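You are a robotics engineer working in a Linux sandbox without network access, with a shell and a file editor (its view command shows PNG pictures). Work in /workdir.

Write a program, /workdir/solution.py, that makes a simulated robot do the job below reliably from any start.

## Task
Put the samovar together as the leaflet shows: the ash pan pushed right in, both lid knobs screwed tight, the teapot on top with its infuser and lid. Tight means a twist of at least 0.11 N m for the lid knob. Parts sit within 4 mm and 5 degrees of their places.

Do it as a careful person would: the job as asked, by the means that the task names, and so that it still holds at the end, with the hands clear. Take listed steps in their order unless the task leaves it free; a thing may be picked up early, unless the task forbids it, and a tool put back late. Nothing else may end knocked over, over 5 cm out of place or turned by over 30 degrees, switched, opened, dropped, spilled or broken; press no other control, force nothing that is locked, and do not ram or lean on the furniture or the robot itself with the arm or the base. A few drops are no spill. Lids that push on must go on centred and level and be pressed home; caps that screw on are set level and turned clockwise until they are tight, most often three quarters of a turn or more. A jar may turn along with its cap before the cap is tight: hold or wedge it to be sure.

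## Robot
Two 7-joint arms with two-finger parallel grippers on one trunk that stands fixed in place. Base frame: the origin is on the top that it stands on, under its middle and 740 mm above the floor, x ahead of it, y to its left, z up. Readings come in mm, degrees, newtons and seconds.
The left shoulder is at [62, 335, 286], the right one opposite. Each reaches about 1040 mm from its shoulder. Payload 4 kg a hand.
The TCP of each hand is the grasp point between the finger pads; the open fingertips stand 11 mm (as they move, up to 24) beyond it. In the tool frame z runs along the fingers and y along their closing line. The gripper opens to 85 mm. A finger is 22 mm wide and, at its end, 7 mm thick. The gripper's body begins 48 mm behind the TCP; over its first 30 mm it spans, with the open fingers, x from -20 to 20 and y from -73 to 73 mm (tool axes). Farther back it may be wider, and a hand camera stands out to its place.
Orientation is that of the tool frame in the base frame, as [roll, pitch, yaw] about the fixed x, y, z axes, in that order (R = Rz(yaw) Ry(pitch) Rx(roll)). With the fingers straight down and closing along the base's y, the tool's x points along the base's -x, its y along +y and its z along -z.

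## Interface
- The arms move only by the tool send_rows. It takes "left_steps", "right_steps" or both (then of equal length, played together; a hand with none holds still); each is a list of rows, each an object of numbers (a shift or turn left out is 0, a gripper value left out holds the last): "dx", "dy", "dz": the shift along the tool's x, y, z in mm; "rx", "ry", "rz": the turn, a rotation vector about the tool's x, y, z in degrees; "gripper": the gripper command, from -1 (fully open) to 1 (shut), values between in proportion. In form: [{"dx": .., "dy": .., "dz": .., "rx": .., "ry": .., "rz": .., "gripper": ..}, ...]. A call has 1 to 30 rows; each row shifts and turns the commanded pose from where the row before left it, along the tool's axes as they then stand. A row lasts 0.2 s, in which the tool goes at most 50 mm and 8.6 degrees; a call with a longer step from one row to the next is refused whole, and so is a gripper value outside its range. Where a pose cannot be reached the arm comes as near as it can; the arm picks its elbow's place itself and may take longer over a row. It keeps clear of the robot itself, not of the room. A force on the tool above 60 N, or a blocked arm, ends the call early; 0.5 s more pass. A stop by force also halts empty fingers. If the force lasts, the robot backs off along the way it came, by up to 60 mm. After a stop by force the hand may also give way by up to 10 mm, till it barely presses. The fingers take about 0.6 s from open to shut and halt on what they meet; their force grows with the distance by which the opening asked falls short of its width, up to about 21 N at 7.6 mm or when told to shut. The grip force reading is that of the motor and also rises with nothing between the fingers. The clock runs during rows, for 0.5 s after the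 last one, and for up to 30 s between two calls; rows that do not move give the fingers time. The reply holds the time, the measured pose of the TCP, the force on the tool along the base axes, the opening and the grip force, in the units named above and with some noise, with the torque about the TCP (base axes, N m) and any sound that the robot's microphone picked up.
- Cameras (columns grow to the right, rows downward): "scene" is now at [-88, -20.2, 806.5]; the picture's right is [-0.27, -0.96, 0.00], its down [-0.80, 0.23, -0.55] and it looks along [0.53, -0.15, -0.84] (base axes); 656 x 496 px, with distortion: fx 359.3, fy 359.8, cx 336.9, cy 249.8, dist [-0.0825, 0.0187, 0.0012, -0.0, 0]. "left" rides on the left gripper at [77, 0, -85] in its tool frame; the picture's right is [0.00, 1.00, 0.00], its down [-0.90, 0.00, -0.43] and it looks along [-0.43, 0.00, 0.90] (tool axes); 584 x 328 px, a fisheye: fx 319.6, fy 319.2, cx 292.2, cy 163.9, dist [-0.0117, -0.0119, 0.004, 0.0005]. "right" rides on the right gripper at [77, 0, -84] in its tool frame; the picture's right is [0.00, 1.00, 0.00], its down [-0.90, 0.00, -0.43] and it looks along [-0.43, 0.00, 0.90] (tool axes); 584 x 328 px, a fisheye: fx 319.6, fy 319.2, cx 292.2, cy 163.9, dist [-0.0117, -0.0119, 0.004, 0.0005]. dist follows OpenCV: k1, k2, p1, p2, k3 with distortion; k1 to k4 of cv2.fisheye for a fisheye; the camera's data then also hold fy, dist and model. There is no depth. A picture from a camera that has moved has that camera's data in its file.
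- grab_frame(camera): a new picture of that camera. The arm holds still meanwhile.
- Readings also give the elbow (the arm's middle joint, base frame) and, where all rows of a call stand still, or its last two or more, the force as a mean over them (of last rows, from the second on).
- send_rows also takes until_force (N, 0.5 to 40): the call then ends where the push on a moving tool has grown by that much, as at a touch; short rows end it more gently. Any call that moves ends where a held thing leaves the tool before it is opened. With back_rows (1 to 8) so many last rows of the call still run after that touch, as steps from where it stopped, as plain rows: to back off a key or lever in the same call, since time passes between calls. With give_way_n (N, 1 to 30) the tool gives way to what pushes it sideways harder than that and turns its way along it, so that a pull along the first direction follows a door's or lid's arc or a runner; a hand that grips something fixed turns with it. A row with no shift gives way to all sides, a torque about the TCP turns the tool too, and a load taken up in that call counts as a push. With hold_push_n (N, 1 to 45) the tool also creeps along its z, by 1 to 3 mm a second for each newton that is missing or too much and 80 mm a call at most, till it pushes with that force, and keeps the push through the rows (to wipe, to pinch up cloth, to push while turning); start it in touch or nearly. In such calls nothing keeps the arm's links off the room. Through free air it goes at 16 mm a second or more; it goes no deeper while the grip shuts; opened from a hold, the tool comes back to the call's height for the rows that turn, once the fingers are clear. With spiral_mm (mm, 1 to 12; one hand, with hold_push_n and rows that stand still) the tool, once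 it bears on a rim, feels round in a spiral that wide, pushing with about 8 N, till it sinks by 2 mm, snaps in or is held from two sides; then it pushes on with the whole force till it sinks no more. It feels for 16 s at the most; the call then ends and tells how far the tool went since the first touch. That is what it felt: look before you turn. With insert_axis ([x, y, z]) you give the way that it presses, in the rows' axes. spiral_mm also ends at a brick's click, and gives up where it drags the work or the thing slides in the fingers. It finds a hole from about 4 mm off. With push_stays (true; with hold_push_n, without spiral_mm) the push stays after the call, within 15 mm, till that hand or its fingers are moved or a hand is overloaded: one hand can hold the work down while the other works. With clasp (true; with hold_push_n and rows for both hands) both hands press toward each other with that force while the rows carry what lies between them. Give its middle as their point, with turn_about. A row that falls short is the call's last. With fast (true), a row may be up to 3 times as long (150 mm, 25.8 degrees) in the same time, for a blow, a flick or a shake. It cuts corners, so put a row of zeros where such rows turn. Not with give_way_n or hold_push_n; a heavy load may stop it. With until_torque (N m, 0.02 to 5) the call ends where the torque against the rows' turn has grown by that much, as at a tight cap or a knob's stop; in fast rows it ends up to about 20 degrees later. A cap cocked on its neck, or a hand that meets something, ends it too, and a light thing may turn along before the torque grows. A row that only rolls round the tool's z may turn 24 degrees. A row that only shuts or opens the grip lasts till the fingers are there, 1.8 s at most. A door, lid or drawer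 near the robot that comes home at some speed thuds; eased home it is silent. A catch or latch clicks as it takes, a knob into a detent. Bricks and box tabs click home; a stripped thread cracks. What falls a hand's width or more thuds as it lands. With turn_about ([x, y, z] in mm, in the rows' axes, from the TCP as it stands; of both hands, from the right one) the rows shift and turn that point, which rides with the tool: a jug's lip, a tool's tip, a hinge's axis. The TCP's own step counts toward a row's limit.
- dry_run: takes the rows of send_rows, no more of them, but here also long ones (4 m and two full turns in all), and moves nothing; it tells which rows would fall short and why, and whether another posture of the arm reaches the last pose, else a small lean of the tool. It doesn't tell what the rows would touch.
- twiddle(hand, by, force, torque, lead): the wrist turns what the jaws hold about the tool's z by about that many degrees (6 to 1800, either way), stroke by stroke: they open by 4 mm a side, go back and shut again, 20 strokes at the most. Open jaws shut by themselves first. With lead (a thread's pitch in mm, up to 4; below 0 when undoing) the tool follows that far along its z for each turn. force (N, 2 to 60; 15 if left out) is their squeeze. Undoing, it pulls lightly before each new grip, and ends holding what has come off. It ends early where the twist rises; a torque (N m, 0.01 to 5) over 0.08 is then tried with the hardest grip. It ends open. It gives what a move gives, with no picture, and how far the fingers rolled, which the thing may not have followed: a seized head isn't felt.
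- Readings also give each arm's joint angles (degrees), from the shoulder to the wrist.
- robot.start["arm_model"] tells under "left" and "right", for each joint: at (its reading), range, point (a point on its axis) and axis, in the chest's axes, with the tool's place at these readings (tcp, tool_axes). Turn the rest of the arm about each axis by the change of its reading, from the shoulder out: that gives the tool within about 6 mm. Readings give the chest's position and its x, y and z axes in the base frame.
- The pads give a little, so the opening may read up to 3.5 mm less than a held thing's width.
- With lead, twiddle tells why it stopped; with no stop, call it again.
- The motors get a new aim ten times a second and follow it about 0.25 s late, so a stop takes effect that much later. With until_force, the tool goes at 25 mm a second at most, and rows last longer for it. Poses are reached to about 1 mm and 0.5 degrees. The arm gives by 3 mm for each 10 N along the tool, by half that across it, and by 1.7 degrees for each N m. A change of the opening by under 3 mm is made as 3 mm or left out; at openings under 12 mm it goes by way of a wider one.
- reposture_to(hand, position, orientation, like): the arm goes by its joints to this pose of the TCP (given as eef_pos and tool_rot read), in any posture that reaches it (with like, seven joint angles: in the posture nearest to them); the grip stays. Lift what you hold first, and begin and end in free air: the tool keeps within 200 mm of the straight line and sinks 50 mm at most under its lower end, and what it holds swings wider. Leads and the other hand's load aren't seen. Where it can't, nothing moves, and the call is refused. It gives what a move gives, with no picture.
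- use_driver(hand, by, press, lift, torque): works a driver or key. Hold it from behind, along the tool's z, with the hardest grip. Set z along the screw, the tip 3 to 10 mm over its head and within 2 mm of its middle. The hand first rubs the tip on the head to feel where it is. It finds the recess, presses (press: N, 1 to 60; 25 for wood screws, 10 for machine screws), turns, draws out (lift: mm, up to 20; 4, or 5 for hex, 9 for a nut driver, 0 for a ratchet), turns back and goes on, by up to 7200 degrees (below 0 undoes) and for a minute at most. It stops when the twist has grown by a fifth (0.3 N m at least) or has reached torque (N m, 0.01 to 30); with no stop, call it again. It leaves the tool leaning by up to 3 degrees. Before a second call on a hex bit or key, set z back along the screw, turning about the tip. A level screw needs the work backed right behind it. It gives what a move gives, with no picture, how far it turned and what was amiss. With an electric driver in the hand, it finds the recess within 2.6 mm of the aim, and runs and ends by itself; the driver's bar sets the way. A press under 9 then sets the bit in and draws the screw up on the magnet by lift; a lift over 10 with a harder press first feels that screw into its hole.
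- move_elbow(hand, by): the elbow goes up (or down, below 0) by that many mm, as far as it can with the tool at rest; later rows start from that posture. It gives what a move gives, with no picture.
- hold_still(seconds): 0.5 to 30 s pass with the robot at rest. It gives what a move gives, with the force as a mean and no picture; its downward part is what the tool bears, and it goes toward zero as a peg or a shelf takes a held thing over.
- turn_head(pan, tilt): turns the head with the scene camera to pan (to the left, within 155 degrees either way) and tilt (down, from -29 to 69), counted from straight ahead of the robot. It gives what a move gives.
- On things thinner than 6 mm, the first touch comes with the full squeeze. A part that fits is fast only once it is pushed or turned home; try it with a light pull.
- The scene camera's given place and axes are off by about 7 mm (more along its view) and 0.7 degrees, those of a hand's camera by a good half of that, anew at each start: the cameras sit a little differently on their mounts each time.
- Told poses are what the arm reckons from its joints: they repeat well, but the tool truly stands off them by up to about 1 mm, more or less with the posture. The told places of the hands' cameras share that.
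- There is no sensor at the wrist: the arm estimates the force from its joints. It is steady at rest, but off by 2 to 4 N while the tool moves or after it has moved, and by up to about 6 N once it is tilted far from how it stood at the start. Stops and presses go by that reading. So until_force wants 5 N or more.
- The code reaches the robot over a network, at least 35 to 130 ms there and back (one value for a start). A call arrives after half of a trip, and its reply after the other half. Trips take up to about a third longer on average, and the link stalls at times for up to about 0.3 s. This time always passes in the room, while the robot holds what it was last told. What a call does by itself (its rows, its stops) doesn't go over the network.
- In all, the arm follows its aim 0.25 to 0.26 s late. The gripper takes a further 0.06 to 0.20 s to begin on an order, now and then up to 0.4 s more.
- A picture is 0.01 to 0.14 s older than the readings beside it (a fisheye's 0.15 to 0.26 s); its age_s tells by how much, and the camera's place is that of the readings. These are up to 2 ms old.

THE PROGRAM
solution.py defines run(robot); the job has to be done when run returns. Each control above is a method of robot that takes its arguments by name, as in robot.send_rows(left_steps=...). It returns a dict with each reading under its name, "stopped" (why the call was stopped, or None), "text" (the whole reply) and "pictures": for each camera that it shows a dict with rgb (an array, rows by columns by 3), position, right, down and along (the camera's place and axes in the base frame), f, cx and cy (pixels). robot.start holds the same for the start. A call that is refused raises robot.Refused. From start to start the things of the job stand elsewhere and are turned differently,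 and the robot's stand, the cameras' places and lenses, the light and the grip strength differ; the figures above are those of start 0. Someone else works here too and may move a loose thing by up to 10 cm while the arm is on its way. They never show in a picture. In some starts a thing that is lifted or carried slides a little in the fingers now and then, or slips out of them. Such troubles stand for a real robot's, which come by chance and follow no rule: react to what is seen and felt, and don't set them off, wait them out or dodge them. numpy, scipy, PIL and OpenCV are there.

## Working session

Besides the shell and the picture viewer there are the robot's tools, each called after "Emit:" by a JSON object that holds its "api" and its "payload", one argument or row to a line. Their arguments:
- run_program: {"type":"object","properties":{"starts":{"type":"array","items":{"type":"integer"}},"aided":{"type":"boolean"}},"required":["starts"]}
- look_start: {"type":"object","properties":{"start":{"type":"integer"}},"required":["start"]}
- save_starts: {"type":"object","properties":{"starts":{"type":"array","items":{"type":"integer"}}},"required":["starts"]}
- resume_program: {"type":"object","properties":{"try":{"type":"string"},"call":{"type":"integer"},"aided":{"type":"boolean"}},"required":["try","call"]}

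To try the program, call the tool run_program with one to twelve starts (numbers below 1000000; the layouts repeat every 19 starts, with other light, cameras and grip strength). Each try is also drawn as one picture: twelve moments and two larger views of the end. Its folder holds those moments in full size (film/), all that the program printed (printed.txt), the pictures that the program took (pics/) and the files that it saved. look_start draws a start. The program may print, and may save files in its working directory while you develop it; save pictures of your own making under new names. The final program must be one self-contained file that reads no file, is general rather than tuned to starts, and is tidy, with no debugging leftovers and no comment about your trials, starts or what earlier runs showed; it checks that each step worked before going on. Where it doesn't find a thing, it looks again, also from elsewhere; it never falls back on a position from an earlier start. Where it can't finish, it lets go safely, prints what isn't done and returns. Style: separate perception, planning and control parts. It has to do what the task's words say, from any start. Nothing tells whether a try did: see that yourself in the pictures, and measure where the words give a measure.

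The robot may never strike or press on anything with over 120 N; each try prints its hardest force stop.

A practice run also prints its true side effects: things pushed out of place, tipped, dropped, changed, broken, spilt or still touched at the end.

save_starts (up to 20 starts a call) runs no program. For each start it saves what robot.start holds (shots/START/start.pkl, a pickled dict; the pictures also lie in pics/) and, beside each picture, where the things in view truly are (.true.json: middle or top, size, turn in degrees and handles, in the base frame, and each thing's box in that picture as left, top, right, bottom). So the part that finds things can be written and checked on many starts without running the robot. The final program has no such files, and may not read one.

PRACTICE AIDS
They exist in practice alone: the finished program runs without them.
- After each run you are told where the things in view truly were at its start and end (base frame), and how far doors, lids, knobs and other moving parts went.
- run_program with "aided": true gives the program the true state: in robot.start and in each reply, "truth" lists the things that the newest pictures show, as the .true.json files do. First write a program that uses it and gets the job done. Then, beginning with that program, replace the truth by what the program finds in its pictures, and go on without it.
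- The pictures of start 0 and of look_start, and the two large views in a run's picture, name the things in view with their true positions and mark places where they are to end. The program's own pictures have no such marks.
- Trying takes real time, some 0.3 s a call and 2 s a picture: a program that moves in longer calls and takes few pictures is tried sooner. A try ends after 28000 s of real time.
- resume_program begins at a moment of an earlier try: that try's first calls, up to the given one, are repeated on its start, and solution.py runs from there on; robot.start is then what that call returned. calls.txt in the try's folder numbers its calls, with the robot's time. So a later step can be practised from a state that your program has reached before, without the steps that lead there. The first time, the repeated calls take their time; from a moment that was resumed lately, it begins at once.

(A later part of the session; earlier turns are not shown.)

```bash
cd /workdir && cat src/i_job.py
```

```text
from h_control import *  # DEV

# ======================================================================================
# The job
# ======================================================================================

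TIGHT = 0.16  # N m
TOLERANCE = 3.2, 3.6  # how far a part may seem to sit from its place, in mm and degrees
SLACK = 2.5  # how much sooner or later than expected a part may bear on its seat
ABOVE_ALL = 360.0  # a height at which the tool clears everything on the table
POKES = [(0.0, 0.0)] + [(r * np.cos(a), r * np.sin(a)) for r in (1.3, 2.6) for a in np.radians([0, 180, 60, 240, 120, 300])]


@dataclass
class Load:
    """A part in the fingers. Its poses are in the tool's frame."""
    name: str
    grip: Grip
    taken: np.ndarray  # as it lay when the fingers shut
    held: np.ndarray  # as it lies now


def require(stopped):
    if stopped:
        raise Trouble(stopped)


class Job:
    def __init__(self, robot):
        self.rig, self.watcher = Rig(robot), Watcher()
        self.planner = Planner(self.rig.arms)
        self.hand, self.load = "left", None  # the working hand and what it holds
        self.at_rim = None  # the hand whose fingers are at the boiler's rim
        self.way_out = []  # tool poses through which the working hand gets back to free air
        self.done = []  # the parts that were found to sit as they should

    @property
    def world(self):
        return self.watcher.world

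    # Getting about

    def park(self, hand):
        rig, q = self.rig, self.planner.parks[hand]
        if gap(rig.tool(hand), rig.arms[hand].tool_pose(q))[0] > 30:
            if "boiler" in self.watcher.lost and rig.tool(hand)[2, 3] < ABOVE_ALL:
                rig.feel(hand, moved(rig.aims[hand], (ABOVE_ALL - rig.tool(hand)[2, 3]) * Z), force=12)
            self.travel(q, hand)

    def use(self, hand):
        """Parks the other arm, so that this one can work."""
        self.park(other(hand))
        self.hand = hand

    def surroundings(self, hand):
        """The world without the part in the hand, and the balls of the hand with that part."""
        balls = hand_balls(self.rig.opening(hand))
        if not self.load or hand != self.hand:
            return self.world, balls
        return self.world.changed(**{self.load.name: None}), np.vstack([balls, load_balls(kind_of(self.load.name), self.load.held)])

    def travel(self, q, hand=None):
        rig, hand = self.rig, hand or self.hand
        world, balls = self.surroundings(hand)
        path = self.planner.route(world, hand, rig.posture(hand), q, balls, rig.posture(other(hand)))
        try:
            if path is None:
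                raise Trouble(f"the {hand} arm finds no free way")
            for end in path:
                start = rig.posture(hand)
                for waypoint in np.linspace(start, end, int(np.abs(end - start).max() / 70) + 2)[1:]:
                    require(rig.swing_to(hand, waypoint))
        except Trouble:
            self.planner.shunned[hand] = np.vstack([self.planner.shunned[hand], q])
            raise

    def roll_to(self, angle):
        """Turns the last joint to that angle, or as far towards it as there is room."""
        rig, hand = self.rig, self.hand
        world, balls = self.surroundings(hand)
        q = np.linspace(rig.posture(hand), np.append(rig.posture(hand)[:6], angle), 40)
        room = self.planner.room(world, hand, q, balls, rig.posture(other(hand)))
        free = q[np.minimum.accumulate(room) > min(room[0] - 2, 8)]
        if abs(free[-1, 6] - q[0, 6]) > 5:
            require(rig.roll_to(hand, free[-1, 6]))

    def back_out(self):
        while self.way_out:
            self.rig.line(self.hand, self.way_out.pop())

    # Looking

    def look(self, camera=None):
        if self.load:
            self.world.things[self.load.name] = self.rig.tool(self.hand) @ self.load.held
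        camera = camera or self.hand
        return self.watcher.picture(camera, self.rig.frame(camera), self.rig.bodies())

    def look_at(self, point, distance=300.0):
        """Takes a picture of a point with the empty hand that gets there best; None if there is no such hand."""
        views = {hand: not (self.load and hand == self.hand) and self.planner.view(self.world, hand, point, distance, q)
                 for hand, q in self.rig.postures().items()}
        if not any(views.values()):
            return None
        hand = cheapest(views)
        self.park(other(hand))
        self.travel(views[hand].q, hand)
        return self.look(hand)

    def watch_samovar(self, hand, focus, carrier="boiler"):
        """Measures the samovar with a hand's camera, again if it seems to be on the move."""
        for _ in range(3):
            before, picture = self.world.things["boiler"], self.look(hand)
            if self.load and hand == self.hand:
                self.check_load(picture)
            self.watcher.follow_samovar(picture, focus, carrier)
            if gap(before, self.world.things["boiler"])[0] < 4:
                break
            self.rig.call("hold_still", seconds=1.0)

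    def find_samovar(self):
        """Finds the samovar after it has moved, first from afar and then from above."""
        for hand in (other(self.hand), self.hand):
            self.park(hand)
        from_afar = self.watcher.sight_samovar(self.look("scene"))
        picture = self.look_at(self.world.top(), 200.0)
        if not (self.watcher.sight_samovar(picture) if picture else from_afar):
            raise Trouble("the samovar is nowhere to be seen")
        self.watcher.lost.discard("boiler")

    def get_bearings(self):
        """Finds the table, the wall and the boiler before the arms go anywhere."""
        rig, watcher = self.rig, self.watcher
        pictures = [watcher.picture(camera, data, rig.bodies()) for camera, data in rig.robot.start["pictures"].items()]
        watcher.read_room(pictures)
        for angle in (70, -70, 0):
            if "boiler" in self.world.things and watcher.drawings > 4.5:
                break
            for hand in HANDS:
                rig.line(hand, moved(rig.aims[hand], 45 * Z))
                rig.roll_to(hand, angle)
            pictures += [self.look(camera) for camera in (*HANDS, "scene")]
            watcher.read_room(pictures)
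        if "boiler" not in self.world.things:
            raise Trouble("the boiler is nowhere to be seen")
        return pictures

    def calibrate(self, hand):
        """Views the boiler from two heights and two sides, and returns the pictures."""
        rig, point = self.rig, apply(self.world.things["boiler"], (0, 0, 180))
        view = self.planner.view(self.world, hand, point, 170.0, rig.posture(hand), 100.0)
        if not view:
            return []
        self.use(hand)
        self.travel(view.q)
        side = 1 if view.q[6] > 0 else -1
        self.roll_to(side * max(70, abs(view.q[6])))
        pictures = [self.look()]
        self.watcher.sight_boiler(pictures[0])
        self.roll_to(rig.posture(hand)[6] - 170 * side)
        pictures.append(self.look())
        self.watcher.sight_boiler(pictures[1])
        self.way_out = [rig.aims[hand]]
        require(rig.line(hand, rig.aims[hand] @ shift(z=100)))
        pictures.append(self.look())
        self.roll_to(rig.posture(hand)[6] + 170 * side)
        pictures.append(self.look())
        self.way_out = [rig.aims[hand] @ shift(z=-60)]
        self.back_out()
        self.watcher.calibrate_hand(pictures)
        return pictures

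    def survey(self):
        watcher = self.watcher
        pictures = self.get_bearings()
        self.planner.choose_parks(self.world, self.rig.postures())
        close = []
        for hand in HANDS:
            close += self.calibrate(hand)
        self.use(other(self.hand))
        pictures.append(self.look("scene"))
        watcher.world = self.world.changed(lid=None)
        heads = [picture for picture in pictures if picture.camera == "scene"]
        watcher.calibrate_head(heads)
        watcher.read_room(heads + close)
        watcher.review(heads[-1])
        for picture in close[0::4] + close[1::4]:
            watcher.review(picture)
        watcher.calibrate_head(heads)
        watcher.review(heads[-1])
        if watcher.drawings < 8:
            picture = self.look_at(self.world.middle("leaflet"), 330.0)
            watcher.read_room(heads + close + [picture] * bool(picture))
        self.planner.choose_parks(self.world, self.rig.postures())

    def search(self, name, looks):
        """Looks at the likeliest places that have not been searched, till the thing is found."""
        for _ in range(looks):
            spot = self.watcher.spot_to_search(name) if name in self.watcher.missing() else None
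            if spot is None:
                break
            picture = self.look_at(spot)
            if picture:
                self.watcher.review(picture)
            self.watcher.give_up_on(spot)

    # Handling

    def grip_pose(self, plan):
        """The tool's pose for the planned grip on the part as it now lies."""
        name, grip = plan.name, plan.grip
        if name in self.watcher.lost:
            raise Trouble(f"the {name} has gone")
        T = nearest_alike(kind_of(name), self.world.things[name], plan.pick.T @ inverse(grip.T)) @ grip.T
        distance, angle = gap(T, plan.pick.T)
        if distance > 20 or angle > 15 or swept_room(self.world, T[None], hand_balls(grip.spread))[0] < 0:
            raise Trouble(f"the {name} lies otherwise than planned")
        return T

    def grasp(self, plan):
        rig, watcher, hand, name, grip = self.rig, self.watcher, plan.hand, plan.name, plan.grip
        self.use(hand)
        rig.open_to(hand, grip.spread)
        self.travel(plan.pick.q)
        pictures = [self.look()]
        watcher.review(pictures[0])
        T = self.grip_pose(plan)
        self.way_out = [T @ shift(z=-HOVER)]
        require(rig.line(hand, T @ shift(z=-50)) or rig.feel(hand, T @ shift(z=-28)))
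        pictures.append(self.look())
        watcher.measure(pictures, name)
        T = self.grip_pose(plan)
        require(rig.line(hand, T @ shift(z=-20)) or rig.feel(hand, T))
        rig.open_to(hand, 0)
        if abs(rig.opening(hand) - grip.width) > 4:
            rig.open_to(hand, grip.spread)
            watcher.lose(name, fell=True)
            raise Trouble(f"the fingers missed the {name}")
        off = inverse(rig.tool(hand)) @ T
        held = shift(off[0, 3], 0, off[2, 3]) @ turn(Y, rotvec(off[:3, :3])[1]) @ inverse(grip.T)
        self.load, self.way_out = Load(name, grip, held, held), []
        self.world.fitted.discard(name)

    def take(self, plan):
        rig, hand = self.rig, plan.hand
        height = max(LIFT, SEAT_OF[plan.name].depth + 10) if plan.name in self.world.fitted else LIFT
        self.grasp(plan)
        self.way_out = [moved(rig.aims[hand], height * Z)]
        require(rig.line(hand, moved(rig.aims[hand], 15 * Z), 5) or rig.line(hand, self.way_out[0]))
        self.way_out = []

    def check_load(self, picture):
        """Finds out whether the part is still in the fingers, and how it lies there."""
        load, tool = self.load, self.rig.tool(self.hand)
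        if self.rig.opening(self.hand) < 5:
            raise Trouble(f"the {load.name} slipped out")
        if not load.grip.blind:
            held = self.watcher.in_fingers(picture, load.name, tool, load.held)
            load.held = held if max(gap(held, load.taken)) > 2 else load.taken
            self.world.things[load.name] = tool @ load.held

    def tool_for(self, goal):
        """The tool's pose, near its present one, that brings the part in the fingers to a goal."""
        load = self.load
        return nearest_alike(kind_of(load.name), goal, self.rig.tool(self.hand) @ load.held) @ inverse(load.held)

    def let_go(self):
        """Opens the fingers and backs off; returns two pictures of the part."""
        rig, hand, load = self.rig, self.hand, self.load
        self.world.things[load.name] = rig.tool(hand) @ load.held
        self.load, self.way_out = None, [rig.tool(hand) @ shift(z=-HOVER)]
        rig.open_to(hand, load.grip.spread)
        require(rig.line(hand, rig.aims[hand] @ shift(z=-28), 10))
        pictures = [self.look()]
        self.back_out()
        return pictures + [self.look()]

    def put_down(self, stance):
        """Sets the part in the fingers down on the table."""
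        rig, hand, load = self.rig, self.hand, self.load
        goal = stance.T @ inverse(load.grip.T)
        self.travel(stance.q)
        self.check_load(self.look())
        T = self.tool_for(goal)
        self.way_out = [moved(T, LIFT * Z)]
        require(rig.line(hand, moved(T, 10 * Z)))
        rig.feel(hand, moved(T, -6 * Z), 1.5, 6, 10)
        pictures = self.let_go()
        self.world.things[load.name] = pose([*self.world.things[load.name][:2, 3], goal[2, 3]], goal[:3, :3])
        self.watcher.fallen.add(kind_of(load.name))
        self.watcher.measure(pictures, load.name)

    def aim_at(self, seat):
        """Looks at the part in the fingers and at its seat; returns the tool's pose that seats it."""
        mouth = seat.place - np.multiply(seat.way, seat.depth * (seat.way[2] < 0))
        self.watch_samovar(self.hand, apply(self.world.things["boiler"], mouth), seat.on)
        return self.tool_for(self.world.goal(seat))

    def insert(self, seat, T):
        """Feels the part into its seat, trying a little aside when it bears too soon."""
        rig, hand = self.rig, self.hand
        for dx, dy in POKES:
            aim = moved(T, (dx, dy, 0))
            stages = [(seat.depth + 3, 4)] + [(seat.depth - 6, 1.5), (4, 4.5)] * (seat.depth > 15) + [(seat.thread - 6, 1.5)]
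            any(rig.feel(hand, moved(aim, height * Z), step, 6, seat.thread + SLACK - height) for height, step in stages)
            short = rig.tool(hand)[2, 3] - T[2, 3] - seat.thread
            if abs(short) < SLACK:
                return
            require(rig.line(hand, moved(rig.aims[hand], max(3, seat.depth + 3 - seat.thread - short) * Z), 10))
            if short < 0:
                break
        raise Trouble(f"the {seat.name} does not find its seat")

    def screw_on(self, seat, least=0.0):
        """Screws the knob tight, which takes that many degrees at least, and turns back the lid that has come along."""
        rig, hand, rolled, stopped = self.rig, self.hand, 0.0, None
        true_lid = pose(self.world.things["lid"][:3, 3], self.world.things["boiler"][:3, :3])
        stud = self.tool_for(self.world.changed(lid=true_lid).goal(seat))[:3, 3]
        while not stopped and rolled < 3000:
            stopped = rig.twiddle(hand, by=1200, torque=TIGHT, lead=1.0, force=20)
            rolled += max(rig.reading["fingers rolled"], 30)
        if "torque asked for" not in (stopped or ""):
            raise Trouble(f"the knob does not get tight: {stopped}")
        if rolled < least:
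            rig.twiddle(hand, by=-rolled - 200, lead=-1.0, force=40)
            rig.open_to(hand, 0)
            self.back_out()
            raise Trouble("the knob binds")
        rig.open_to(hand, 0)
        rig.line(hand, moved(rig.aims[hand], (stud - rig.tool(hand)[:3, 3]) * (1, 1, 0)), 1.0, until_force=8)

    def hold_rim(self, hand, stance):
        rig = self.rig
        rig.open_to(hand, RIM[0].spread)
        self.travel(stance.q, hand)
        self.watch_samovar(hand, stance.T[:3, 3])
        T = self.world.things["boiler"] @ stance.on_boiler
        if gap(T, stance.T)[0] > 20:
            raise Trouble("the samovar stands elsewhere")
        self.at_rim = hand
        require(rig.line(hand, T @ shift(z=-45)) or rig.feel(hand, T))
        rig.open_to(hand, 0)
        if abs(rig.opening(hand) - RIM[0].width) > 4:
            raise Trouble("the fingers missed the boiler's rim")

    def release_rim(self):
        hand, self.at_rim = self.at_rim, None
        if hand:
            self.rig.open_to(hand, RIM[0].spread)
            self.rig.line(hand, self.rig.aims[hand] @ shift(z=-HOVER))

    def shunt(self, hand, stance, course):
        """Slides the boiler over the table by its rim."""
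        self.use(hand)
        self.hold_rim(hand, stance)
        start = self.world.things["boiler"]
        any(self.rig.line(hand, start @ inverse(course[0]) @ T @ stance.on_boiler, 4, until_force=20) for T in course[1:])
        self.world.things["boiler"] = upright(self.rig.tool(hand) @ inverse(stance.on_boiler), 0.0)
        self.release_rim()
        self.watcher.lose("boiler")

    def enter_slot(self, seat, T):
        """Feels the pan's nose into the slot, trying higher and lower when it bears on the front."""
        rig, hand, way = self.rig, self.hand, self.world.goal(seat)[:3, 1]
        for lift in (0.5, 4, 8, -3, 12):
            require(rig.line(hand, moved(T, lift * Z - (seat.depth + 4) * way), 5))
            rig.line(hand, moved(T, lift * Z - (seat.depth - 9) * way), 1.5, until_force=5)
            depth = seat.depth - (T - rig.tool(hand))[:3, 3] @ way
            if depth > 3.2:
                return
            require(rig.line(hand, moved(rig.aims[hand], -6 * way), 5))
        raise Trouble("the pan does not find its slot")

    def push_pan(self, seat, T):
        """Pushes the pan towards the tool pose T till it stops."""
        rig, hand, way = self.rig, self.hand, self.world.goal(seat)[:3, 1]
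        rim = rig.tool(self.at_rim)
        stages = [(45, 2.5, 30), (25, 4, 15), (6, 4, 12), (-25, 1.5, 8)]
        stages = [stage for stage in stages if (T - rig.aims[hand])[:3, 3] @ way > stage[0] + 5]
        for i, (short, step, force) in enumerate(stages):
            home = moved(T, (rig.tool(self.at_rim) - rim)[:3, 3] @ way * way)
            if rig.line(hand, moved(home, -short * way), step, until_force=force if i else 26):
                break
        self.world.things["boiler"] = moved(self.world.things["boiler"], (rig.tool(self.at_rim) - rim)[:3, 3] @ way * way)
        rig.line(hand, rig.tool(hand))
        if (self.tool_for(self.world.goal(seat)) - rig.tool(hand))[:3, 3] @ way > TOLERANCE[0]:
            raise Trouble("the pan sticks")

    def fit_pan(self, stance, seat):
        """Pushes the pan into its slot while the other hand holds the boiler."""
        rig, hand = self.rig, self.hand
        self.hold_rim(other(hand), stance.brace)
        self.way_out.append(moved(self.tool_for(self.world.goal(seat)), -(seat.depth + 10) * self.world.goal(seat)[:3, 1]))
        require(rig.line(hand, self.way_out[-1], 10))
        T = self.aim_at(seat)
        self.enter_slot(seat, T)
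        self.push_pan(seat, T)

    def lower_in(self, T, seat):
        """Lowers a part on to its seat; a knob is screwed tight there."""
        rig, hand = self.rig, self.hand
        if seat.thread:
            if angle_between(T[:3, 2], -Z) > 3:
                raise Trouble("the knob has tilted in the fingers")
            require(rig.line(hand, moved(T, (seat.depth + 15) * Z)))
            self.roll_to(-150 * rig.arms[hand].clockwise)
            T = self.tool_for(self.world.goal(seat))
        require(rig.feel(hand, moved(T, (seat.depth + 6) * Z)))
        self.insert(seat, self.aim_at(seat))
        if seat.thread:
            self.screw_on(seat, 500)

    def fit_in(self, stance, seat):
        self.travel(stance.q)
        self.way_out = [self.rig.aims[self.hand]]
        T = self.aim_at(seat)
        if gap(T, stance.T)[0] > 40:
            raise Trouble("the samovar stands elsewhere")
        if seat.name == "pan":
            self.fit_pan(stance, seat)
        else:
            self.lower_in(T, seat)
        self.confirm(seat, self.let_go())

    def drive_home(self, seat):
        """Takes hold of the pan or a knob where it sits, and pushes or screws it on."""
        plan = self.planner.transfer(self.world, seat.name, self.world.goal(seat), seat, self.rig.postures(), {}, set())
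        if not plan:
            raise Trouble(f"the {seat.name} is out of reach")
        self.grasp(plan)
        if seat.thread:
            self.screw_on(seat)
        else:
            self.hold_rim(other(plan.hand), plan.place.brace)
            self.push_pan(seat, moved(self.rig.aims[plan.hand], -self.world.offset(seat)[1, 3] * self.world.goal(seat)[:3, 1]))
        self.confirm(seat, self.let_go())

    def sits_right(self, seat, pictures):
        """Measures a part at its seat, and tells whether it and the part that carries it are in their places."""
        self.world.fitted.discard(seat.name)
        try:
            self.watcher.follow_samovar(pictures[-1], self.world.goal(seat)[:3, 3], seat.on)
        finally:
            self.world.fitted.add(seat.name)
        self.watcher.measure(pictures, seat.name)
        seats = [seat, SEAT_OF["lid"]] if seat.thread else [seat]
        return all(np.less(gap(self.world.offset(each), np.eye(4)), TOLERANCE).all() for each in seats)

    def confirm(self, seat, pictures):
        self.release_rim()
        if not self.sits_right(seat, pictures):
            raise Trouble(f"the {seat.name} does not sit right")
        self.done.append(seat.name)

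    def note_drop(self):
        """Notes that the part has left the fingers: into its seat, or else to somewhere on the table."""
        name, world, self.load = self.load.name, self.world, None
        seat, place = SEAT_OF[name], world.things[name][:2, 3]
        if seat.on in world.samovar() and np.linalg.norm(world.goal(seat)[:2, 3] - place) < 15:
            world.things[name] = upright(world.things[name], seat.place[2])
            world.fitted.add(name)
        else:
            world.things[name] = resting(kind_of(name), (0, 0), *place)
            self.watcher.lose(name, fell=True)

    def recover(self, seat):
        """Gets the hands back to free air and empties them."""
        rig, hand, load = self.rig, self.hand, self.load
        if load:
            self.world.things[load.name] = rig.tool(hand) @ load.held
            if load.name == seat.name and self.world.is_fast(seat):
                self.world.fitted.add(seat.name)
                self.let_go()
            elif rig.opening(hand) < 5:
                self.note_drop()
        self.back_out()
        self.release_rim()
        if "boiler" in self.watcher.lost:
            self.find_samovar()
        if self.load:
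            self.use(hand)
            load.grip = replace(load.grip, T=inverse(load.held))
            stance = self.planner.set_down(self.world, load.name, hand, load.grip, rig.posture(hand))
            if not stance:
                raise Trouble(f"there is no place to put the {load.name} down")
            self.put_down(stance)

    def locate(self, name):
        """Makes sure that it is known where the things on the table lie, this part above all."""
        watcher = self.watcher
        watcher.review(self.look("scene"))
        for each in watcher.missing():
            self.search(each, 12 if each == name else 2)
        if name in watcher.missing():
            watcher.lose(name, fell=True)
            raise Trouble(f"the {name} is nowhere to be seen")

    def look_twice_at(self, point):
        """Takes two close pictures of a point from different sides."""
        picture = self.look_at(point, 100.0)
        if not picture:
            raise Trouble("no camera gets close enough")
        self.hand = picture.camera
        angle = self.rig.posture(self.hand)[6]
        self.roll_to(angle - np.copysign(110, angle))
        return [picture, self.look()]

    def advance(self, seat):
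        """Does one step towards getting a part on its seat."""
        name = seat.name
        if name in self.world.fitted:
            right = self.sits_right(seat, self.look_twice_at(apply(self.world.things[name], GRIPS[kind_of(name)][0].T[:3, 3])))
            if self.world.is_fast(seat):
                return self.drive_home(seat)
            if right:
                return self.done.append(name)
        self.locate(name)
        question = self.world, seat, self.rig.postures()
        if name == "pan" and not self.planner.seat_is_free(self.world, seat, 88):
            shunt = self.planner.shunt(*question, 72)
            if shunt:
                return self.shunt(*shunt)
        plan = self.planner.next_transfer(*question) or self.planner.make_way(*question)
        if not plan:
            for picture in self.look_twice_at(self.world.middle(name)):
                self.watcher.review(picture)
            raise Trouble(f"there is no way to bring the {name} to its seat")
        self.take(plan)
        return self.fit_in(plan.place, seat) if plan.seated else self.put_down(plan.place)

    def fit(self, seat):
        for _ in range(12):
            try:
                self.recover(seat)
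                self.advance(seat)
            except Trouble as trouble:
                print(f"{seat.name}: {trouble}")
            if seat.name in self.done:
                return
        raise Trouble(f"the {seat.name} could not be fitted")

    def assemble(self):
        self.survey()
        for seat in SEATS:
            self.fit(seat)
        self.use(other(self.hand))


def run(robot):
    job = Job(robot)
    try:
        job.assemble()
    except Trouble as trouble:
        print(trouble)
    undone = [seat.name for seat in SEATS if seat.name not in job.done]
    print("Not done: " + ", ".join(undone) if undone else "The samovar is assembled.")
```

```bash
cd /workdir && cat src/a_base.py src/c_parts.py src/h_control.py
```

```text
"""Assembles the samovar as its leaflet shows.

Lengths are in mm, angles in degrees and poses are 4 x 4 matrices in the base frame.
The file has five parts: geometry, models, perception, planning and control; the job comes last.
"""
import copy
import itertools
from dataclasses import dataclass, field, replace

import cv2
import numpy as np
from numpy.linalg import inv as inverse
from scipy import ndimage
from scipy.sparse.csgraph import dijkstra
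from scipy.spatial.distance import cdist
from scipy.spatial.transform import Rotation

# ======================================================================================
# Geometry
# ======================================================================================

X, Y, Z = np.eye(3)
HANDS = ("left", "right")


class Trouble(Exception):
    """A step did not go as planned."""


def unit(v):
    v = np.asarray(v, float)
    return v / (np.linalg.norm(v, axis=-1, keepdims=True) + 1e-12)


def wrap(angle, period=360.0):
    return (angle + period / 2) % period - period / 2


def rotation(axis, angle):
    return Rotation.from_rotvec(unit(axis) * angle, degrees=True).as_matrix()


def rotvec(R):
    return Rotation.from_matrix(R).as_rotvec(degrees=True)


def pose(p=(0, 0, 0), R=None):
    T = np.eye(4)
    T[:3, 3] = p
    if R is not None:
        T[:3, :3] = R
    return T


def shift(x=0.0, y=0.0, z=0.0):
    return pose((x, y, z))


def turn(axis, angle):
    return pose(R=rotation(axis, angle))


def apply(T, points):
    return np.asarray(points, float) @ T[:3, :3].T + T[:3, 3]


def moved(T, v):
    """T shifted by v in the base frame."""
    return pose(T[:3, 3] + v, T[:3, :3])


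def heading(v):
    return float(np.degrees(np.arctan2(v[1], v[0])))


def angle_between(a, b):
    return float(np.degrees(np.arccos(np.clip(unit(a) @ unit(b), -1, 1))))


def gap(A, B):
    """Distance and angle between two poses."""
    return np.linalg.norm(A[:3, 3] - B[:3, 3]), np.linalg.norm(rotvec(A[:3, :3].T @ B[:3, :3]))


def between(A, B, s):
    R = A[:3, :3] @ Rotation.from_rotvec(s * rotvec(A[:3, :3].T @ B[:3, :3]), degrees=True).as_matrix()
    return pose(A[:3, 3] + s * (B[:3, 3] - A[:3, 3]), R)


def frame(p, z, x):
    """The pose at p with that z axis and its x axis as near to x as can be."""
    z = unit(z)
    x = unit(x - z * (z @ x))
    return pose(p, np.column_stack([x, np.cross(z, x), z]))


def swing(a, b):
    """The least rotation that takes direction a to direction b."""
    return rotation(np.cross(a, b), angle_between(a, b))


def upright(T, z):
    """T set straight and brought to that height."""
    return pose([*T[:2, 3], z], swing(T[:3, 2], Z) @ T[:3, :3])
from b_shape import *  # DEV


def boiler_shape():
    s = Shape()
    s.box((-70, -70, 10.4), (-23.1, 70, 45.8), BRASS).box((23.1, -70, 10.4), (70, 70, 45.8), BRASS)
    s.box((-70, -70, 10.4), (70, 70, 14.4), BRASS).box((-70, -70, 38.8), (70, 70, 45.8), BRASS)
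    s.box((-23.1, -69.8, 14.4), (23.1, 69, 38.8), HOLLOW).box((-70, 69, 10.4), (70, 70, 45.8), BRASS)
    for x in (-58, -46, -34.2, 34.2, 46, 58):
        s.lathe([(4.8, 0, BLACK), (0, 0, BLACK)], (x, -70.1, 25.8), Y)
    for x, y in itertools.product((-54, 54), repeat=2):
        s.lathe([(8, 0, BLACK), (8, 10.4, BLACK)], (x, y, 0))
    s.lathe([(50.3, 45.8, COPPER), (66, 54.3, COPPER), (72.5, 72.6, COPPER), (72.7, 139, COPPER), (71.2, 160.1, COPPER),
             (68, 160.1, IRON), (68, 70, IRON), (56.1, 54.6, STEEL), (22.3, 54.6, IRON), (22.3, 180, STEEL),
             (20.1, 180, HOLLOW), (20.1, 60, HOLLOW), (0, 60, HOLLOW)])
    s.tube([(-69, 0, 72.2), (-120, 0, 72.2)], [6.9, 6.9], BRASS)
    s.lathe([(0, 59.8, BRASS), (10.8, 59.8, BRASS), (10.8, 86, BRASS), (5.9, 86, HOLLOW), (5.9, 79.7, HOLLOW),
             (0, 79.7, HOLLOW)], (-120, 0, 0))
    return s.tube([(-126, 0, 72.2), (-146.5, 0, 71.7), (-150.3, 0, 66.4), (-152.1, 0, 50.3)], [4.9] * 4, BRASS)


def pan_shape():
    s = Shape().box((-22, 0, 0.3), (22, 57.2, 2.3), BLACK).box((-19.5, 57.2, 1.6), (19.5, 62.7, 19.1), BLACK)
    for low, high in ((-22, 0), (-19.7, 57.2)), ((19.7, 0), (22, 57.2)), ((-22, 54.5), (22, 57.2)), ((-22, 0), (22, 3)):
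        s.box((*low, 0.3), (*high, 20.8), BLACK)
    return s.box((-29, -2, 0), (29, 0, 27.8), BRASS).box((-6.8, -41.7, 8.4), (6.8, -2, 21.7), BROWN)


def handle_shape():
    s = Shape().lathe([(0, 0, BRASS), (4.1, 0, BRASS), (4.8, 1.9, BRASS), (4.8, 19.8, BRASS), (8, 19.8, BRASS),
                       (8, 22.8, BRASS), (4, 22.8, BRASS), (4, 25.9, BRASS)])
    return s.box((-3.6, -14.7, 25.9), (3.6, 14.7, 46.2), BROWN)


def lid_shape():
    s = Shape().lathe([(64.6, 0, COPPER), (64.6, 5.9, COPPER), (72.2, 5.9, COPPER), (72.2, 8.8, COPPER),
                       (27.7, 15.4, COPPER), (27.7, 29.8, COPPER), (24.1, 29.8, COPPER), (24.1, 14.3, COPPER),
                       (62.6, 5.9, COPPER), (62.6, 0, COPPER), (64.6, 0, COPPER)])
    for x in (-STUD, STUD):
        s.lathe([(7, 8, BRASS), (7, 19.9, BRASS), (2.7, 19.9, BRASS), (2.7, 31.5, BRASS), (0, 31.5, BRASS)], (x, 0, 0))
    return s


def teapot_shape():
    s = Shape().lathe([(0, 0, TEAL), (24.1, 0, TEAL), (24.1, 5.4, TEAL), (32.5, 5.4, TEAL), (36.8, 14, TEAL),
                       (41, 22.7, CREAM), (41, 32.3, TEAL), (39.7, 40, TEAL), (36.4, 47.5, TEAL), (29.5, 55.6, TEAL),
                       (25.8, 59.3, TEAL), (25.8, 71.3, CREAM), (22, 71.3, ANY), (22, 10, ANY), (0, 10, ANY)])
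    s.tube([(-39, 0, 25), (-55.5, 0, 31.5), (-61, 0, 54), (-70.5, 0, 61)], [5] * 4, TEAL)
    return s.tube([(27, 0, 48.3), (55, 0, 51.8), (64.3, 0, 47.4), (67.5, 0, 35), (61.5, 0, 22.6), (35, 0, 20.2)], [4] * 6, BLACK)


def leaflet_shape():
    """The leaflet and its strut, with a margin."""
    s = Shape().box((-222, 0, -8), (222, 309, 10), CREAM, LEAFLET_FACE)
    return s.box((-222, 0, -10), (222, 272, 8), CREAM, shift(y=96.5) @ turn(X, 102))


STUD = 55.0
LEAFLET_FACE = shift(y=-96.5) @ turn(X, 62)
BLOCK = np.array([80, 22, 15.2])
TABLE_DEPTH = 860.0
SHAPES = dict(
    boiler=boiler_shape(), pan=pan_shape(), handle=handle_shape(), lid=lid_shape(), teapot=teapot_shape(),
    leaflet=leaflet_shape(),
    insert=Shape().lathe([(0, 0, IRON), (16.5, 0, IRON), (18.1, 2.8, IRON), (18.1, 90, IRON), (22.5, 90, IRON),
                          (22.5, 100.4, IRON), (21.2, 102, IRON), (15, 102, HOLLOW), (15, 5, HOLLOW), (0, 5, HOLLOW)]),
    knob=Shape().lathe([(0, 8, HOLLOW), (3.5, 8, HOLLOW), (3.5, 0, BRASS), (8.4, 0, BRASS), (8.4, 11.4, BLACK),
                        (10.8, 14.6, BLACK), (10.8, 28.4, BLACK), (8.1, 32.8, BLACK), (0, 32.8, BLACK)]),
    ring=Shape().lathe([(24.5, 0, BRASS), (28.8, 0, BRASS), (28.8, 31.9, BRASS), (25.1, 31.9, BRASS), (24.5, 0, BRASS)]),
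    infuser=Shape().lathe([(0, 0, STEEL), (17.4, 0, STEEL), (21, 5.8, STEEL), (21, 39, STEEL), (25.8, 39, STEEL),
                           (25.8, 50.5, STEEL), (19.1, 50.5, IRON), (19.1, 4, STEEL), (0, 4, STEEL)]),
    potlid=Shape().lathe([(0, 0, TEAL), (18, 0, TEAL), (18, 6, TEAL), (26, 6, TEAL), (26, 7.6, TEAL),
                          (17.2, 12, TEAL), (7.4, 13.8, BLACK), (7.4, 27.2, BLACK), (5, 30.3, BLACK), (0, 30.3, BLACK)]),
    block=Shape().box(BLOCK * (-1, -1, 0), BLOCK, WOOD).lathe(
        [(9.8, 15.2, WOOD), (9.8, 30, WOOD), (5.6, 30, BROWN), (5.6, 17, BROWN), (0, 17, BROWN)], (-56, 0, 0)),
    mast=Shape().tube([(0, 0, 0), (0, 0, 42)], [52, 52], ANY).box((-130, -27, 42), (92, 27, 102), ANY)
    .tube([(-15, 0, 100), (-160, 0, 720)], [30, 30], ANY),
    head=Shape().tube([(-110, 0, 700), (-110, 0, 900)], [90, 90], ANY),
    wall=Shape().box((-1500, 0, 0), (1500, 400, 1500), ANY),
)
for each in SHAPES.values():
    each.done()

# How often a part looks the same in one turn about its own axis.
ROUND = 24
REPEATS = dict(boiler=1, pan=1, handle=2, insert=ROUND, lid=2, knob=ROUND, ring=ROUND, teapot=1, infuser=ROUND,
               potlid=ROUND, block=1, leaflet=1)

# The materials that give a thing away.
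SIGNS = dict(boiler=[COPPER, BRASS, HOLLOW, IRON], lid=[COPPER], block=[WOOD], teapot=[TEAL], potlid=[TEAL], ring=[BRASS],
             pan=[BLACK, BROWN], insert=[IRON, HOLLOW], infuser=[IRON], knob=[BLACK, BRASS], handle=[BROWN, BRASS])

# The turns by which a thing is easily mistaken.
FLIPS = dict(boiler=(0, 90, 180, 270), teapot=(0, 180), block=(0, 180))

# The ways that a part can rest on the table, as turns about its x and y axes; the first is upright.
RESTS = dict(
    pan=[(0, 0), (180, 0), (0, 90), (0, -90)], handle=[(0, 0), (0, 84)], insert=[(0, 0), (0, 87), (0, 180)],
    lid=[(0, 0), (180, 0)], knob=[(0, 0), (0, 90), (0, 180)], ring=[(0, 0), (0, 90)],
    teapot=[(0, 0), (105, 0), (-105, 0), (180, 0)], infuser=[(0, 0), (0, 82), (0, 180)], potlid=[(0, 0), (0, 133)],
    boiler=[(0, 0)], block=[(0, 0)], leaflet=[(0, 0)],
)


def resting(kind, rest, x=0.0, y=0.0, yaw=0.0, floor=0.0):
    """The pose of a part that rests in that way with its middle over (x, y)."""
    R = rotation(Z, yaw) @ rotation(Y, rest[1]) @ rotation(X, rest[0])
    middle = R @ SHAPES[kind].centre
    return pose((x - middle[0], y - middle[1], floor - (SHAPES[kind].hull @ R[2]).min()), R)


def alike(kind, T):
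    """All poses in which the part looks and works as it does at T."""
    return np.array([T @ turn(Z, 360 * i / REPEATS[kind]) for i in range(REPEATS[kind])])


def nearest_alike(kind, T, near):
    """Of the poses in which the part looks and works as it does at T, the one that is turned most like near."""
    if REPEATS[kind] == ROUND:
        return pose(T[:3, 3], swing(near[:3, 2], T[:3, 2]) @ near[:3, :3])
    return min(alike(kind, T), key=lambda each: gap(each, near)[1])


def finger_tip(opening):
    """How far the fingertips stand beyond the TCP."""
    return np.sqrt(57.0 ** 2 - (opening / 2 - 6.2) ** 2) - 33.0


# The straight edges of a pad that its hand's camera sees, from the middle of its inner face's tip.
PAD_LINES = np.array([[(-11, 0.12, -35), (-11, 0.12, -7)], [(-5, 0, 0.13), (5, 0, 0.13)],
                      [(9.5, 1, -0.85), (9.5, 6, -0.85)], [(11, 1.8, -35), (11, 1.8, -6)],
                      [(11, 6.75, -35), (11, 6.75, -6)], [(11, 1.5, -37.22), (11, 6.5, -37.22)]])


def fingers_shape(opening):
    """What a hand's camera sees of its own gripper, in the tool's frame."""
    s, y, tip = Shape(), opening / 2, finger_tip(opening)
    for side in (1, -1):
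        s.box((-11, side * y, tip - 37.5), (11, side * (y + 7), tip), BLACK)
        s.box((-9, side * (y + 7), tip - 52), (9, side * (y + 14), tip - 6), BLACK)
        s.box((-19.5, side * (y - 1), tip - 56), (19.5, side * (y + 13), tip - 38), BLACK)
        coupler = shift(0, side * (y + 17), tip - 48) @ turn(X, side * (36 - opening / 3))
        s.box((-14, -11, -45), (14, 11, 6), BLACK, coupler)
        knuckle = shift(0, side * (y + 6), tip - 45) @ turn(X, -side * np.degrees(np.arcsin((y - 6.2) / 57)))
        s.box((-20, -8, -57), (20, 8, 0), BLACK, knuckle)
    return s.done()


@dataclass(eq=False)
class Grip:
    T: np.ndarray  # the tool in the part's frame
    width: float
    lean: float  # of the tool from the part's axis
    spread: float  # the opening with which the hand comes and goes
    cost: float
    blind: bool = False  # the fingers hide the part from the hand's camera


def lean_cost(lean):
    return abs(lean) * (0.5 if lean > 0 else 0.8)


def grips_at(point, width, holds, headings=(0,), leans=range(-165, 181, 15)):
    """Grips across a point. Each hold says how far from the pads' tips and middles the point lies."""
    found = []
    for yaw, lean, (rank, (depth, aside)) in itertools.product(headings, leans, enumerate(holds)):
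        side = np.sign(np.sin(np.radians(2 * lean)).round(6))
        if side or not aside:
            T = pose(point, rotation(Z, yaw)) @ turn(Y, 180 + lean) @ shift(aside * side, 0, depth - finger_tip(width))
            cost = 6 * rank + lean_cost(lean)
            found += [Grip(T, width, lean, width + 14, cost), Grip(T, width, lean, width + 7, cost + 20)]
    return found


def grips_by_the_ends(length):
    """Grips for a short round part that lies too close to something to be taken by its sides."""
    T = shift(z=length / 2) @ turn(X, 90) @ turn(Y, 90)
    return [Grip(T @ shift(z=depth - finger_tip(length)), length, 90, length + 10, 110) for depth in (6, 3)]


def pan_grips():
    """Next to the pan's front plate, the fingers can't slip far when they push."""
    near, far = (grips_at((0, y, 15), 14, [(8, 0), (5, 0)], (90, -90)) for y in (-19, -29))
    for grip in near + far:
        grip.blind = grip.T[1, 0] < -0.3
        grip.cost += 10 * grip.blind + 30 * (grip in far)
    return near + far


# Grips on the boiler's rim, across from its slot.
RIM = [Grip(shift(0, 70.3, 152) @ turn(Z, yaw) @ turn(Y, 180 + lean) @ shift(z=10 - finger_tip(6)), 6, lean, 28, 0.3 * abs(lean))
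       for yaw in (0, 180) for lean in (0, 25, -25, 50)]
GRIPS = dict(
    pan=pan_grips(),
    handle=grips_at((0, 0, 37), 29.3, [(8, 0), (5, 0)], leans=range(-75, 76, 15)),
    insert=grips_at((0, 0, 96), 45, [(5.5, 0), (3, 0)]),
    lid=grips_at((0, 0, 23.5), 55.3, [(5.5, 0), (3, 0), (3, 4)], range(0, 180, 15), range(-60, 61, 15)),
    knob=grips_at((0, 0, 22), 21.4, [(6, 0), (6, -5), (3, -4)]) + grips_by_the_ends(32.8),
    ring=grips_at((0, 0, 19), 57.6, [(10, 0), (6, 0)]),
    teapot=grips_at((0, 0, 66.5), 51.6, [(5, 0), (3, 0)], range(0, 360, 15), range(-60, 61, 15)),
    infuser=grips_at((0, 0, 45), 51.6, [(5, 0), (3, 0)]),
    potlid=grips_at((0, 0, 22), 14.8, [(6, 0), (3.5, 0), (3, 4)]),
)


@dataclass
class Seat:
    """Where a part belongs, in the frame of the boiler, and how it goes in."""
    name: str
    on: str
    place: tuple
    depth: float
    way: tuple = (0, 0, -1)
    thread: float = 0.0  # how far it is screwed on after it bears


SEATS = [
    Seat("pan", "boiler", (0, -70, 15.7), 63, (0, 1, 0)),
    Seat("handle", "boiler", (-120, 0, 66.4), 20),
    Seat("insert", "boiler", (0, 0, 90.2), 90),
    Seat("lid", "boiler", (0, 0, 154.3), 22),
    Seat("knob 1", "lid", (-STUD, 0, 174.2), 12, thread=3.9),
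    Seat("knob 2", "lid", (STUD, 0, 174.2), 12, thread=3.9),
    Seat("ring", "insert", (0, 0, 184.1), 7),
    Seat("teapot", "ring", (0, 0, 210.3), 5.7),
    Seat("infuser", "teapot", (0, 0, 242.9), 39),
    Seat("potlid", "infuser", (0, 0, 287.9), 5.5),
]
SEAT_OF = {seat.name: seat for seat in SEATS}
PLACES = {"boiler": np.eye(4), **{seat.name: pose(seat.place) for seat in SEATS}}


def kind_of(name):
    return name.split()[0]
from g_plan import *  # DEV
from f_watch import *  # DEV

# ======================================================================================
# Control
# ======================================================================================


class Rig:
    """The robot's controls, with poses as matrices."""

    def __init__(self, robot):
        self.robot, self.reading = robot, robot.start
        chest = pose(self.reading["chest position"], np.array(self.reading["chest axes"]).T)
        self.arms = {hand: Arm(self.reading["arm_model"][hand], chest) for hand in HANDS}
        self.aims = {hand: self.tool(hand) for hand in HANDS}  # the commanded poses, from which rows go on

    def call(self, control, **arguments):
        """Runs a control and returns why it stopped early, if it did."""
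        try:
            self.reading = getattr(self.robot, control)(**arguments)
        except self.robot.Refused as refusal:
            raise Trouble(f"{control} was refused: {refusal}") from refusal
        return self.reading["stopped"]

    def move(self, hand, aim, control, arguments):
        stopped = self.call(control, **arguments)
        distance, angle = gap(aim, self.tool(hand))
        if not stopped and ("out of reach" in self.reading["text"] or control == "reposture_to" and (distance > 6 or angle > 4)):
            stopped = "the arm fell short"
        self.aims[hand] = self.tool(hand) if stopped else aim
        return stopped

    def posture(self, hand):
        return np.array(self.reading[f"{hand}_joint angles"], float)

    def postures(self):
        return {hand: self.posture(hand) for hand in HANDS}

    def tool(self, hand):
        R = Rotation.from_euler("xyz", self.reading[f"{hand}_tool_rot"], degrees=True).as_matrix()
        return pose(self.reading[f"{hand}_eef_pos"], R)

    def opening(self, hand):
        return self.reading[f"{hand}_opening"]

    def force(self, hand):
        return np.array(self.reading[f"{hand}_contact_force"], float)

    def bodies(self):
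        return {hand: (arm.balls(self.posture(hand), self.opening(hand)), self.tool(hand), self.opening(hand))
                for hand, arm in self.arms.items()}

    def open_to(self, hand, opening):
        self.call("send_rows", **{f"{hand}_steps": [{"gripper": float(np.clip(1 - opening / 42.5, -1, 1))}]})

    def line(self, hand, target, step=25.0, **options):
        """Moves the tool straight to a pose, by about that many mm a row."""
        start = self.aims[hand]
        distance, angle = gap(start, target)
        count = int(np.clip(np.ceil(max(distance / step, angle / 5)), 1, 30))
        poses = [between(start, target, i / count) for i in range(count + 1)]
        moves = [inverse(a) @ b for a, b in zip(poses, poses[1:])]
        rows = [dict(zip(("dx", "dy", "dz", "rx", "ry", "rz"), map(float, [*m[:3, 3], *rotvec(m[:3, :3])]))) for m in moves]
        return self.move(hand, target, "send_rows", {f"{hand}_steps": rows, **options})

    def feel(self, hand, target, step=5.0, force=8.0, near=0.0):
        """Moves towards a pose till the tool bears on something. Unless that is near the pose, it tries once more."""
        last = None
        for _ in range(4):
            stopped, here = self.line(hand, target, step, until_force=force), self.tool(hand)
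            if not stopped or gap(here, target)[0] < near or (last is not None and gap(last, here)[0] < 1.5):
                break
            last = here
        return stopped

    def roll_to(self, hand, angle):
        """Turns the last joint alone to that angle."""
        return self.swing_to(hand, np.append(self.posture(hand)[:6], angle))

    def swing_to(self, hand, q):
        """Goes to a posture by the joints."""
        T = self.arms[hand].tool_pose(q)
        angles = Rotation.from_matrix(T[:3, :3]).as_euler("xyz", degrees=True)
        return self.move(hand, T, "reposture_to", dict(hand=hand, position=T[:3, 3].tolist(), orientation=angles.tolist(), like=q.tolist()))

    def twiddle(self, hand, **options):
        stopped = self.call("twiddle", hand=hand, **options)
        self.aims[hand] = self.tool(hand)
        return stopped

    def frame(self, camera):
        return self.robot.grab_frame(camera=camera)["pictures"][camera]
```

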